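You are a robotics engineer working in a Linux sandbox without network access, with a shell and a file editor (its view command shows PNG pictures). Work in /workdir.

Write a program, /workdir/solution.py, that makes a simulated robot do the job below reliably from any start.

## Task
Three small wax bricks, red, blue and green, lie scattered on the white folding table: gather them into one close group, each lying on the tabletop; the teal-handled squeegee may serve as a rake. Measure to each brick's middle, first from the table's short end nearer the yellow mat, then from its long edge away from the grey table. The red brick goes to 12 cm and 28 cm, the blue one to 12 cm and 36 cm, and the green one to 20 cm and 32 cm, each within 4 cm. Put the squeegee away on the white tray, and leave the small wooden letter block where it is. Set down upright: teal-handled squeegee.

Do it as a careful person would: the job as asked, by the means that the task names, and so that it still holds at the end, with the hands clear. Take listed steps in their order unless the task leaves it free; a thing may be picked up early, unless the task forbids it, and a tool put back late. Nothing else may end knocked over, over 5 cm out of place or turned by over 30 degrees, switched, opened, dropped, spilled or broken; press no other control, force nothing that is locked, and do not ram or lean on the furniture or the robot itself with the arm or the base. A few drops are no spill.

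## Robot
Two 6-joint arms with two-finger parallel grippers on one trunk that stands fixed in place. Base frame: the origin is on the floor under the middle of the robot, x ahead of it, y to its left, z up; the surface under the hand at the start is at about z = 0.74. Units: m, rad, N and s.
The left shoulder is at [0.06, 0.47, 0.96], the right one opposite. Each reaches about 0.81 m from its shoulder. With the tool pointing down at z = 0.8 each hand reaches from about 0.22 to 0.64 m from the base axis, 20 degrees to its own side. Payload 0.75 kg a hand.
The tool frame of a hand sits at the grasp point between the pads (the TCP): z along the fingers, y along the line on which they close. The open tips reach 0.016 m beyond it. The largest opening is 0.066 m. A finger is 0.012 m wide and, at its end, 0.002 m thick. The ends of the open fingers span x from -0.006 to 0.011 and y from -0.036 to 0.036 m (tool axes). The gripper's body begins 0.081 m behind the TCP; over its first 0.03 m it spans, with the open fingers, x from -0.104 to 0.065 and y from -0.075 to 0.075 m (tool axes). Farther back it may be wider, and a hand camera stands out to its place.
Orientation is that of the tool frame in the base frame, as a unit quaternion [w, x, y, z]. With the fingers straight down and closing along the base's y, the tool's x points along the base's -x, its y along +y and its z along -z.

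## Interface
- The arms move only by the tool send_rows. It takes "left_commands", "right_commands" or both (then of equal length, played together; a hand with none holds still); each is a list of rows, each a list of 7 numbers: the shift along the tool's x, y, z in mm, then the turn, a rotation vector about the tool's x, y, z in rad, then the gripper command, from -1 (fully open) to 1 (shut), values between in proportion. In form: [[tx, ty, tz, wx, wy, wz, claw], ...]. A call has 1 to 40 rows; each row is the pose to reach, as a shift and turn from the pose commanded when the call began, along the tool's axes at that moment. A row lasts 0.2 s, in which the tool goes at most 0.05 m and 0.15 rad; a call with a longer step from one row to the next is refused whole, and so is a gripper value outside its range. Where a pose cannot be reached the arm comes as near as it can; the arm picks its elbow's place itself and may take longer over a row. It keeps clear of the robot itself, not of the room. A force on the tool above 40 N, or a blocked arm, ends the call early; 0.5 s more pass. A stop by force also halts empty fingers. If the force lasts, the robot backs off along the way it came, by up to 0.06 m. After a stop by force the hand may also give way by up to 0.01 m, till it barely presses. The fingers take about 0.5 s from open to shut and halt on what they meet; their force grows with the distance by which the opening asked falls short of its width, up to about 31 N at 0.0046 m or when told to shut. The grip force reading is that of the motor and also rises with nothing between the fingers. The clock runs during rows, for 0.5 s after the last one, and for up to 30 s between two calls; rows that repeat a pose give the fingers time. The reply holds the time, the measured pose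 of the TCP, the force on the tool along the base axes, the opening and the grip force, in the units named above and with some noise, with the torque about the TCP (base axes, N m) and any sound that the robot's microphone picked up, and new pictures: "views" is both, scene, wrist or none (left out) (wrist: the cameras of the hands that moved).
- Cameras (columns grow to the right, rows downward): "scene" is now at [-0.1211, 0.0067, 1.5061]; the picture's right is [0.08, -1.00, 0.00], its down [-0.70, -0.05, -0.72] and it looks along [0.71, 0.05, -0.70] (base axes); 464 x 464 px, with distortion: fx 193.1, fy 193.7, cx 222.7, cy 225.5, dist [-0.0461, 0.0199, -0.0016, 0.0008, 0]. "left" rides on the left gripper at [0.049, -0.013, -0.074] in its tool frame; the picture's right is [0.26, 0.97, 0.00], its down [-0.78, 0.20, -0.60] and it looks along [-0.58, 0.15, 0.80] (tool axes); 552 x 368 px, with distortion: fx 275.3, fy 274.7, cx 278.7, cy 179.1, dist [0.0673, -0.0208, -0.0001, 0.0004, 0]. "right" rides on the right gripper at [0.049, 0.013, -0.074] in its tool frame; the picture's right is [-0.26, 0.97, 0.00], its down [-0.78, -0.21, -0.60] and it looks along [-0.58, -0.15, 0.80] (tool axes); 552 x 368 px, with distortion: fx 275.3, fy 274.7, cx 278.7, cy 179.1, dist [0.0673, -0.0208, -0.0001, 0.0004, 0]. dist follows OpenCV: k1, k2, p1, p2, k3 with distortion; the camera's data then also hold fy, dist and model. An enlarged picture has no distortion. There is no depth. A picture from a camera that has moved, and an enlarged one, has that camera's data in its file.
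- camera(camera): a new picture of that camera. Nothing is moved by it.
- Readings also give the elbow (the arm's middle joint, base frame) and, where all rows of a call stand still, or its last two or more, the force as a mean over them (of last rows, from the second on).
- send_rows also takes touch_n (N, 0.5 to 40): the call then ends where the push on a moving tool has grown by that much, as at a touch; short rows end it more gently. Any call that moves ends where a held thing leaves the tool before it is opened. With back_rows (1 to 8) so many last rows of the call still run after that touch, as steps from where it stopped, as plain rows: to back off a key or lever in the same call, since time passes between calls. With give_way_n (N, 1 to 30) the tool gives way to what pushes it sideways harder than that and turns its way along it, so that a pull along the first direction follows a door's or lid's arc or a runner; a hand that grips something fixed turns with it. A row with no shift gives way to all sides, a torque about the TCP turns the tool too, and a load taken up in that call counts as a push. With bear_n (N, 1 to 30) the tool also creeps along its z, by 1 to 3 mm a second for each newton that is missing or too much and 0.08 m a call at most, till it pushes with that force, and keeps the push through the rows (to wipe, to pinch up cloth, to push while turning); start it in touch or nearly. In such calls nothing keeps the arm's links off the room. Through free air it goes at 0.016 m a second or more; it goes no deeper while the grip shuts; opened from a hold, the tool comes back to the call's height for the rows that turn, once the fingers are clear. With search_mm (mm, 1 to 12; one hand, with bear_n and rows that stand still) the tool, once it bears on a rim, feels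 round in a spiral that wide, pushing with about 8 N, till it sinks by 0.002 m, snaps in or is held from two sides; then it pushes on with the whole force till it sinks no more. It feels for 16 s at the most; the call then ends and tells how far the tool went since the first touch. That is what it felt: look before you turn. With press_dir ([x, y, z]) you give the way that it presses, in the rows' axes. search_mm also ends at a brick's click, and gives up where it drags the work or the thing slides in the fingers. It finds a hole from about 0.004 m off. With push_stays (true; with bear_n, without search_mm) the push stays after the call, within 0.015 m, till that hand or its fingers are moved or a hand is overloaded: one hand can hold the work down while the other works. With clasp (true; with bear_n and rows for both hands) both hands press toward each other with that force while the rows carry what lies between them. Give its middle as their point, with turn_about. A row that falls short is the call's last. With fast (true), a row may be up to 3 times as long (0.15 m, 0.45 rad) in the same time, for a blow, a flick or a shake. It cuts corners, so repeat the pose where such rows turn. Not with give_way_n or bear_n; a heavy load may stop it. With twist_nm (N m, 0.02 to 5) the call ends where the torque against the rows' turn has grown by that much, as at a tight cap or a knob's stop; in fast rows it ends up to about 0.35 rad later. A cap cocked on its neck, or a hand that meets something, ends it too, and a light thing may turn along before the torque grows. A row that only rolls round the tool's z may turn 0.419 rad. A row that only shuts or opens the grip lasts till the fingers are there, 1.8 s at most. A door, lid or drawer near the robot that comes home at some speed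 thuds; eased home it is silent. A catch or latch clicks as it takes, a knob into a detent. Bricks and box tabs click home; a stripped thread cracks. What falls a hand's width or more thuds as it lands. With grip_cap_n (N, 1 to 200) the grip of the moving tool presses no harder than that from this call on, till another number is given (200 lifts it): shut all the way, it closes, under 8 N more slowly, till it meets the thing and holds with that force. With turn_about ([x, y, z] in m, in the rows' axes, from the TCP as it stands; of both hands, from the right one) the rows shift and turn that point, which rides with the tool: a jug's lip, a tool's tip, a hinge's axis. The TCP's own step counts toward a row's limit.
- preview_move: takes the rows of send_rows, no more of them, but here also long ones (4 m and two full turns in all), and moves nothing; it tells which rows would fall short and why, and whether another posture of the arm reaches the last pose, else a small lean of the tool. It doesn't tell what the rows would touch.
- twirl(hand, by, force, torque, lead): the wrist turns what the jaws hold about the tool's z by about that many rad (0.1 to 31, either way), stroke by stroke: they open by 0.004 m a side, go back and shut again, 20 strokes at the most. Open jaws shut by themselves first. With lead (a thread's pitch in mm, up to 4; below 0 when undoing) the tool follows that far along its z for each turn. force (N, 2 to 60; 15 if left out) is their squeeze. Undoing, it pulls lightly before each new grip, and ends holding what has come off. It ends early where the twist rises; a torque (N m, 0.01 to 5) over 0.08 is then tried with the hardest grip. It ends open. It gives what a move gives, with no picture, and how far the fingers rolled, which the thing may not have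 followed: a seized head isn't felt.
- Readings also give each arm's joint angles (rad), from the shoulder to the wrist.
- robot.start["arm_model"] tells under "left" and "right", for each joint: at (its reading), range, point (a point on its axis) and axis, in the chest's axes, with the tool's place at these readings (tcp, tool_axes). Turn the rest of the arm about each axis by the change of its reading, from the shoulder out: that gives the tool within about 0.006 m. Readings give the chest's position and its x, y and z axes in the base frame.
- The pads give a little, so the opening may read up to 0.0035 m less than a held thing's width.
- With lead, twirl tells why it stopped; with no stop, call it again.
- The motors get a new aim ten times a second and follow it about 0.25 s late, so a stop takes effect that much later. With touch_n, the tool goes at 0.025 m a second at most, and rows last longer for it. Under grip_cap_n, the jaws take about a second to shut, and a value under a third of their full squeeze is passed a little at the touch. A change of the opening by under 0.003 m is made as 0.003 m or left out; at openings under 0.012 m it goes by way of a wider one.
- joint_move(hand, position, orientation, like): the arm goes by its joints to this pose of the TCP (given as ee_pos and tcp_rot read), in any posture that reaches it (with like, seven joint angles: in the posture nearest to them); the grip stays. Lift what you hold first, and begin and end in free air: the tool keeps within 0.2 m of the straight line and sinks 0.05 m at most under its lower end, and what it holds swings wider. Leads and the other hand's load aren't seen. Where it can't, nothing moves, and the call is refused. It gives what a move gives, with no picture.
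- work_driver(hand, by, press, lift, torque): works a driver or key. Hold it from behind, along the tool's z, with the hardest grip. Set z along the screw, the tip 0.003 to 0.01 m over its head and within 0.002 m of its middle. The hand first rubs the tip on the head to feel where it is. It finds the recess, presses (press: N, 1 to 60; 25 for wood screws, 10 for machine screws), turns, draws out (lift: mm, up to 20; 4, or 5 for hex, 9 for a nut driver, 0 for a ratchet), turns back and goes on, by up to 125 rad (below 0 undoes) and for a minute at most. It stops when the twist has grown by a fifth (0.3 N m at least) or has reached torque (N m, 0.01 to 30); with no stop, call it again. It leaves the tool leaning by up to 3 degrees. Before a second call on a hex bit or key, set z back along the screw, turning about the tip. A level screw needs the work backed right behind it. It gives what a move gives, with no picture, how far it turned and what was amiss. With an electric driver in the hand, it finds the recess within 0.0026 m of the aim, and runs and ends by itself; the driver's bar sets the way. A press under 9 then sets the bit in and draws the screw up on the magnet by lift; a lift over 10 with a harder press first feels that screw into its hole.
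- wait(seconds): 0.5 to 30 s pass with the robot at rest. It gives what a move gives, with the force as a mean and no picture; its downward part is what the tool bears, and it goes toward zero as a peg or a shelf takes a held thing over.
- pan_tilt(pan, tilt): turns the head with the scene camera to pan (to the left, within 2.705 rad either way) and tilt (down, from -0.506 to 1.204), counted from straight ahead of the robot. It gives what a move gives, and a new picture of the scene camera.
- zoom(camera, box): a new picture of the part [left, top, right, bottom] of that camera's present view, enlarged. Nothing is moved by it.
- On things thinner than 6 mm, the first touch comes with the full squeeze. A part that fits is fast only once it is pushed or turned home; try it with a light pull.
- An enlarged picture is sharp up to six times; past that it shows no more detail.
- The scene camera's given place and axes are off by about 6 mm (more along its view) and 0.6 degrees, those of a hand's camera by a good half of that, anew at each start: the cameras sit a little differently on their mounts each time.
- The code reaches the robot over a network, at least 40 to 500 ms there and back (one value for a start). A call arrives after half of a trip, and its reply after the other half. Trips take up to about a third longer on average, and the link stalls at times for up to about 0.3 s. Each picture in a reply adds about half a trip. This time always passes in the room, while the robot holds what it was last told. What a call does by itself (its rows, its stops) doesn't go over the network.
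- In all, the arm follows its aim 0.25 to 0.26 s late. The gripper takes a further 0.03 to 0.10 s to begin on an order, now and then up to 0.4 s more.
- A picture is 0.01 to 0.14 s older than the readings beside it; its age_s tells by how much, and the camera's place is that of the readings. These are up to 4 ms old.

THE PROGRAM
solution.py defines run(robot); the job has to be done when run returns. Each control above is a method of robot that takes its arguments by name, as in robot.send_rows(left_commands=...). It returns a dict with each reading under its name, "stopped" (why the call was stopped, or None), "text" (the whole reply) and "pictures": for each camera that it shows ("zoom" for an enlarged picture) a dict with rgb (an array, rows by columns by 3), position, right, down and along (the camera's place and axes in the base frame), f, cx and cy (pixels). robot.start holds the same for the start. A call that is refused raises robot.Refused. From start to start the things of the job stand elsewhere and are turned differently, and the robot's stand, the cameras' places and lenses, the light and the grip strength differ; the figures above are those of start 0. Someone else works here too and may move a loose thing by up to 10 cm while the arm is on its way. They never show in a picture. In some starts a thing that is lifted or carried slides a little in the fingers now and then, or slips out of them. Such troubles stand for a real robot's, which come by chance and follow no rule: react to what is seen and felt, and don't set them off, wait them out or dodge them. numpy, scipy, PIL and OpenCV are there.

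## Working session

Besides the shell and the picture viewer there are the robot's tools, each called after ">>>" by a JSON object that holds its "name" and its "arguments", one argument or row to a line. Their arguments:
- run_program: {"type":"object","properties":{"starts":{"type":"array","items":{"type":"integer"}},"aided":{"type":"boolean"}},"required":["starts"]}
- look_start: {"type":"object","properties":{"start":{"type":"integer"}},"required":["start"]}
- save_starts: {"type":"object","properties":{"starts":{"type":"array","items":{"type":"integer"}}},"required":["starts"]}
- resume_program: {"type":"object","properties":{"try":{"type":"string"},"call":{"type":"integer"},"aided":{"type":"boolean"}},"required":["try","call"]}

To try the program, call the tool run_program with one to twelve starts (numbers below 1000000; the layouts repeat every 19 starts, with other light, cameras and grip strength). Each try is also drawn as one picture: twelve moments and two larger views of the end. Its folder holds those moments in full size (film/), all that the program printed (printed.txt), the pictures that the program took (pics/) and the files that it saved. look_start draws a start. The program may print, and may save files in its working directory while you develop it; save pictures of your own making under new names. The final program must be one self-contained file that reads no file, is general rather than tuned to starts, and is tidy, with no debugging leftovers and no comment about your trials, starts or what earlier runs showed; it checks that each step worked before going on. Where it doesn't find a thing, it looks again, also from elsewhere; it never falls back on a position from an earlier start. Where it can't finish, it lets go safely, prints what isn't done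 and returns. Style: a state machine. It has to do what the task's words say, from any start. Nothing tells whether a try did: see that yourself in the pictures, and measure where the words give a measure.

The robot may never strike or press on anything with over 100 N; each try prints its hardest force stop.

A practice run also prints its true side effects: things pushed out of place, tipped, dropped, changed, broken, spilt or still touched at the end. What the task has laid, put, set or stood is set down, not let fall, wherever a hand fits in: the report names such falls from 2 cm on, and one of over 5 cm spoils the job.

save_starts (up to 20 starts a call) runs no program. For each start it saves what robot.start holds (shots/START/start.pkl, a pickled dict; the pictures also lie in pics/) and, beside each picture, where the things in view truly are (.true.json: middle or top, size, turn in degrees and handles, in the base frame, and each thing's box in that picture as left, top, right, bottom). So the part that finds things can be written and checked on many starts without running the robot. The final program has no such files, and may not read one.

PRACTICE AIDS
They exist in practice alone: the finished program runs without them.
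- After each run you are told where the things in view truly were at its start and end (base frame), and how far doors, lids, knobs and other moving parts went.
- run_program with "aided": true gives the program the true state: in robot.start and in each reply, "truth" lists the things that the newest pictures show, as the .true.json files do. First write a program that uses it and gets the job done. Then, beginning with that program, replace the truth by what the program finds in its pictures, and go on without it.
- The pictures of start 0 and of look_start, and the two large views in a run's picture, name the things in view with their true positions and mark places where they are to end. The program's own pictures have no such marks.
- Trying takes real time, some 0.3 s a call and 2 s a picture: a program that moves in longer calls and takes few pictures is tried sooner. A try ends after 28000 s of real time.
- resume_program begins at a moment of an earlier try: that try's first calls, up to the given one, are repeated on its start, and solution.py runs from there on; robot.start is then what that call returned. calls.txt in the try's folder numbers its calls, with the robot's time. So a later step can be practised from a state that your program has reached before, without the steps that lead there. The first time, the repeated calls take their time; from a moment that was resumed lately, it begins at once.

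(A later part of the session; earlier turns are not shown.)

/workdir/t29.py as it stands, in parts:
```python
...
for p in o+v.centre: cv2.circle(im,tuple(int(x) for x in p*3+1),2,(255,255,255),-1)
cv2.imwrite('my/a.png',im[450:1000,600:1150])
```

View /workdir/runs/038_start248/film.png

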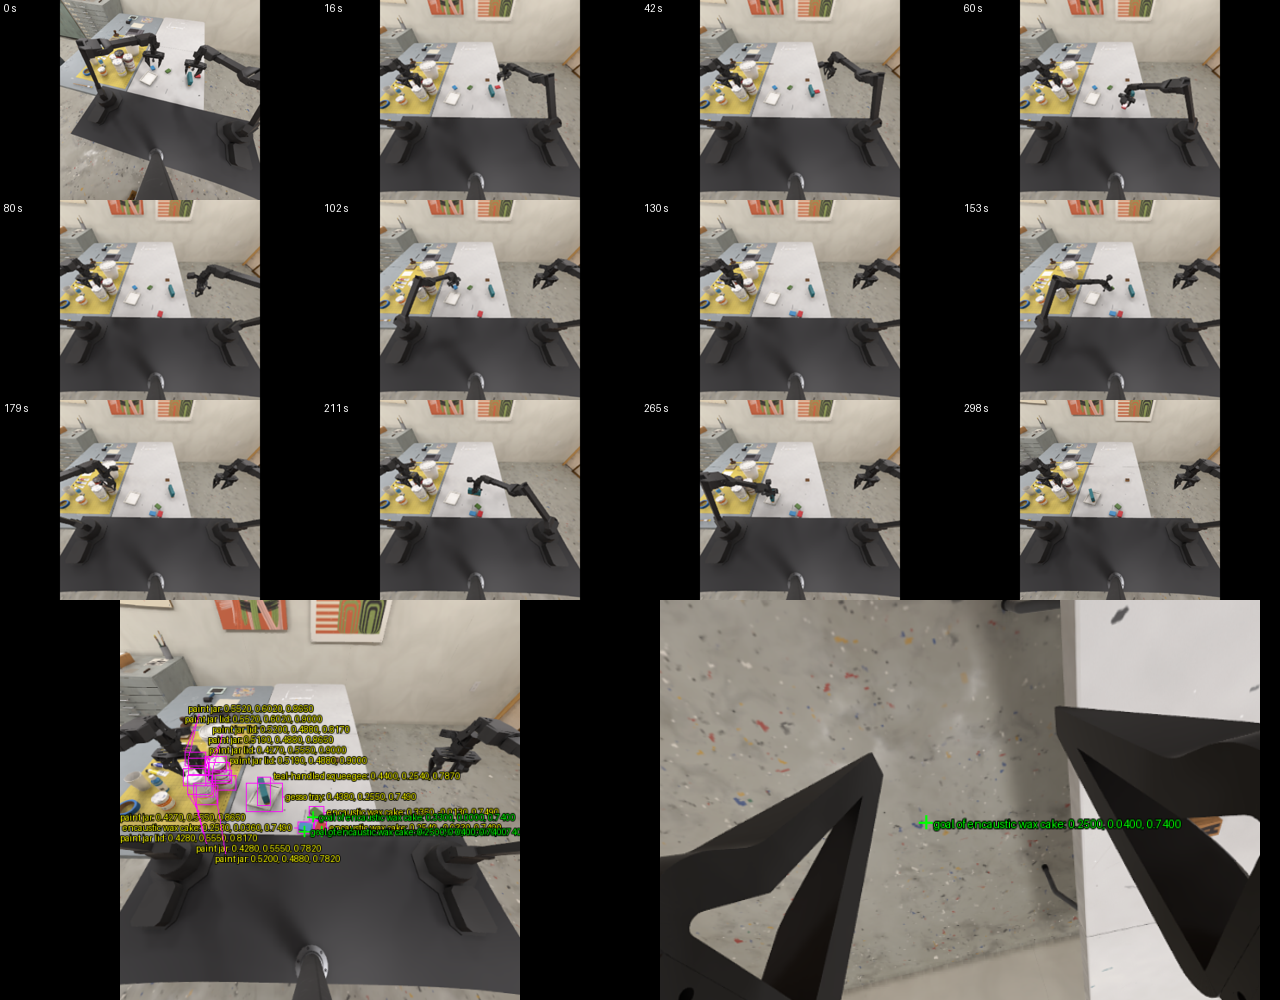

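```bash
cd /workdir && python - <<'E'
import cv2,glob,numpy as np
L=[]
for f in ('07_153s','08_179s','09_211s','10_265s','11_298s'):
    i=cv2.imread(f'runs/038_start248/film/{f}.png'); h,w=i.shape[:2]
    L.append(cv2.resize(i[int(.28*h):int(.62*h),int(.28*w):int(.68*w)],(400,340),interpolation=cv2.INTER_CUBIC))
L.append(np.zeros_like(L[0]))
cv2.imwrite('my/a.png',np.vstack([np.hstack(L[:3]),np.hstack(L[3:])]))
L=[]
for d in sorted(glob.glob('runs/03[78]_*')):
    f=sorted(glob.glob(d+'/pics/*zoom*.png'))[-1]; i=cv2.resize(cv2.imread(f),(380,240),interpolation=cv2.INTER_AREA); cv2.putText(i,d[-3:],(3,16),0,0.6,(255,0,255),2); L.append(i)
L.append(np.zeros_like(L[0]))
cv2.imwrite('my/b.png',np.vstack([np.hstack(L[i:i+4]) for i in range(0,20,4)]))
E
```

```text
(no output)
```

View /workdir/my/a.png

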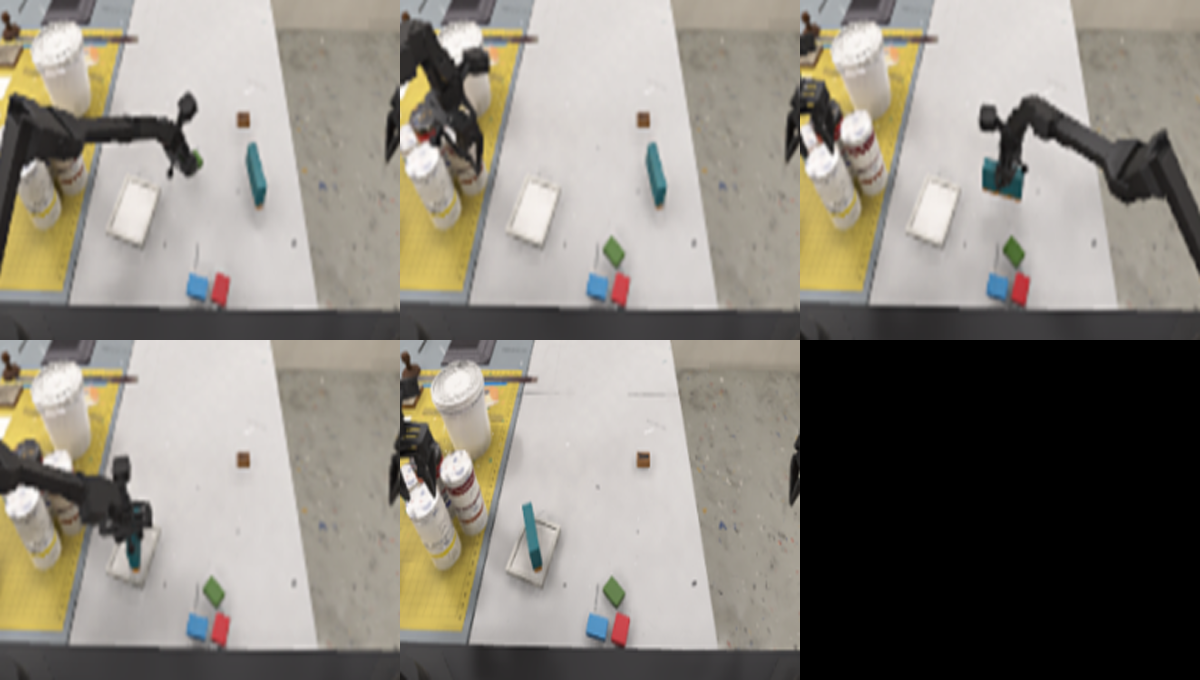

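View /workdir/my/b.png

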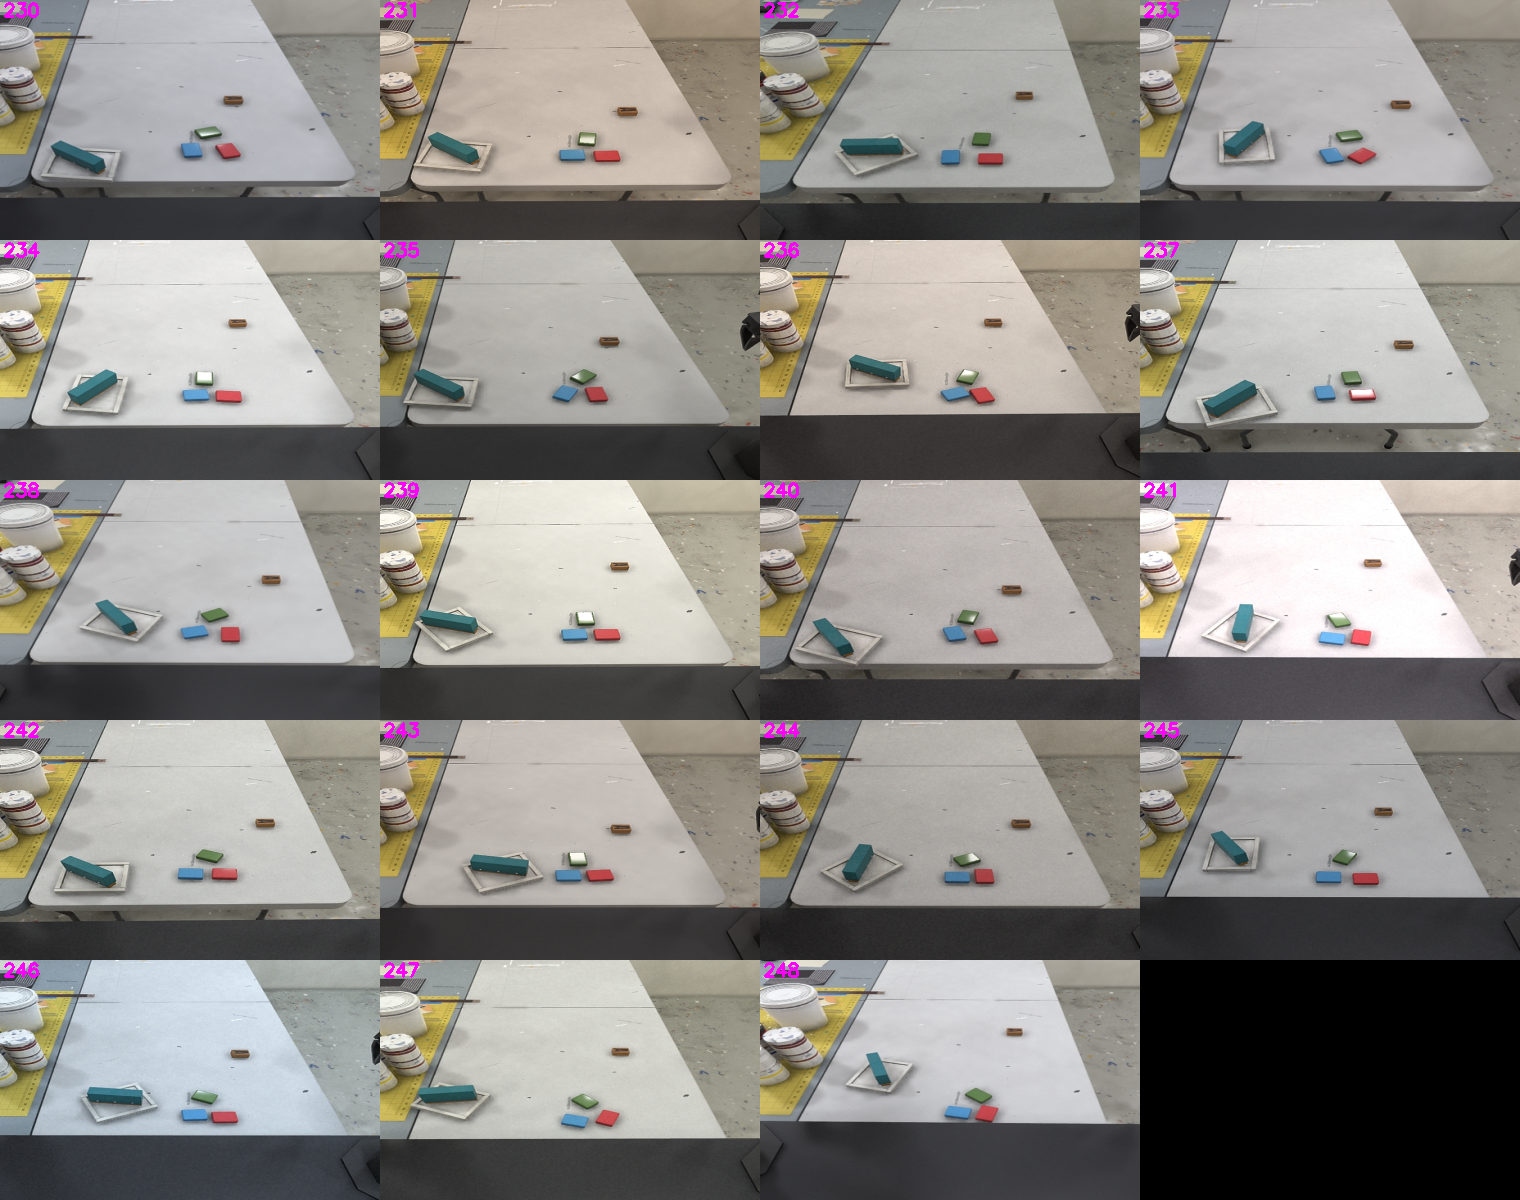

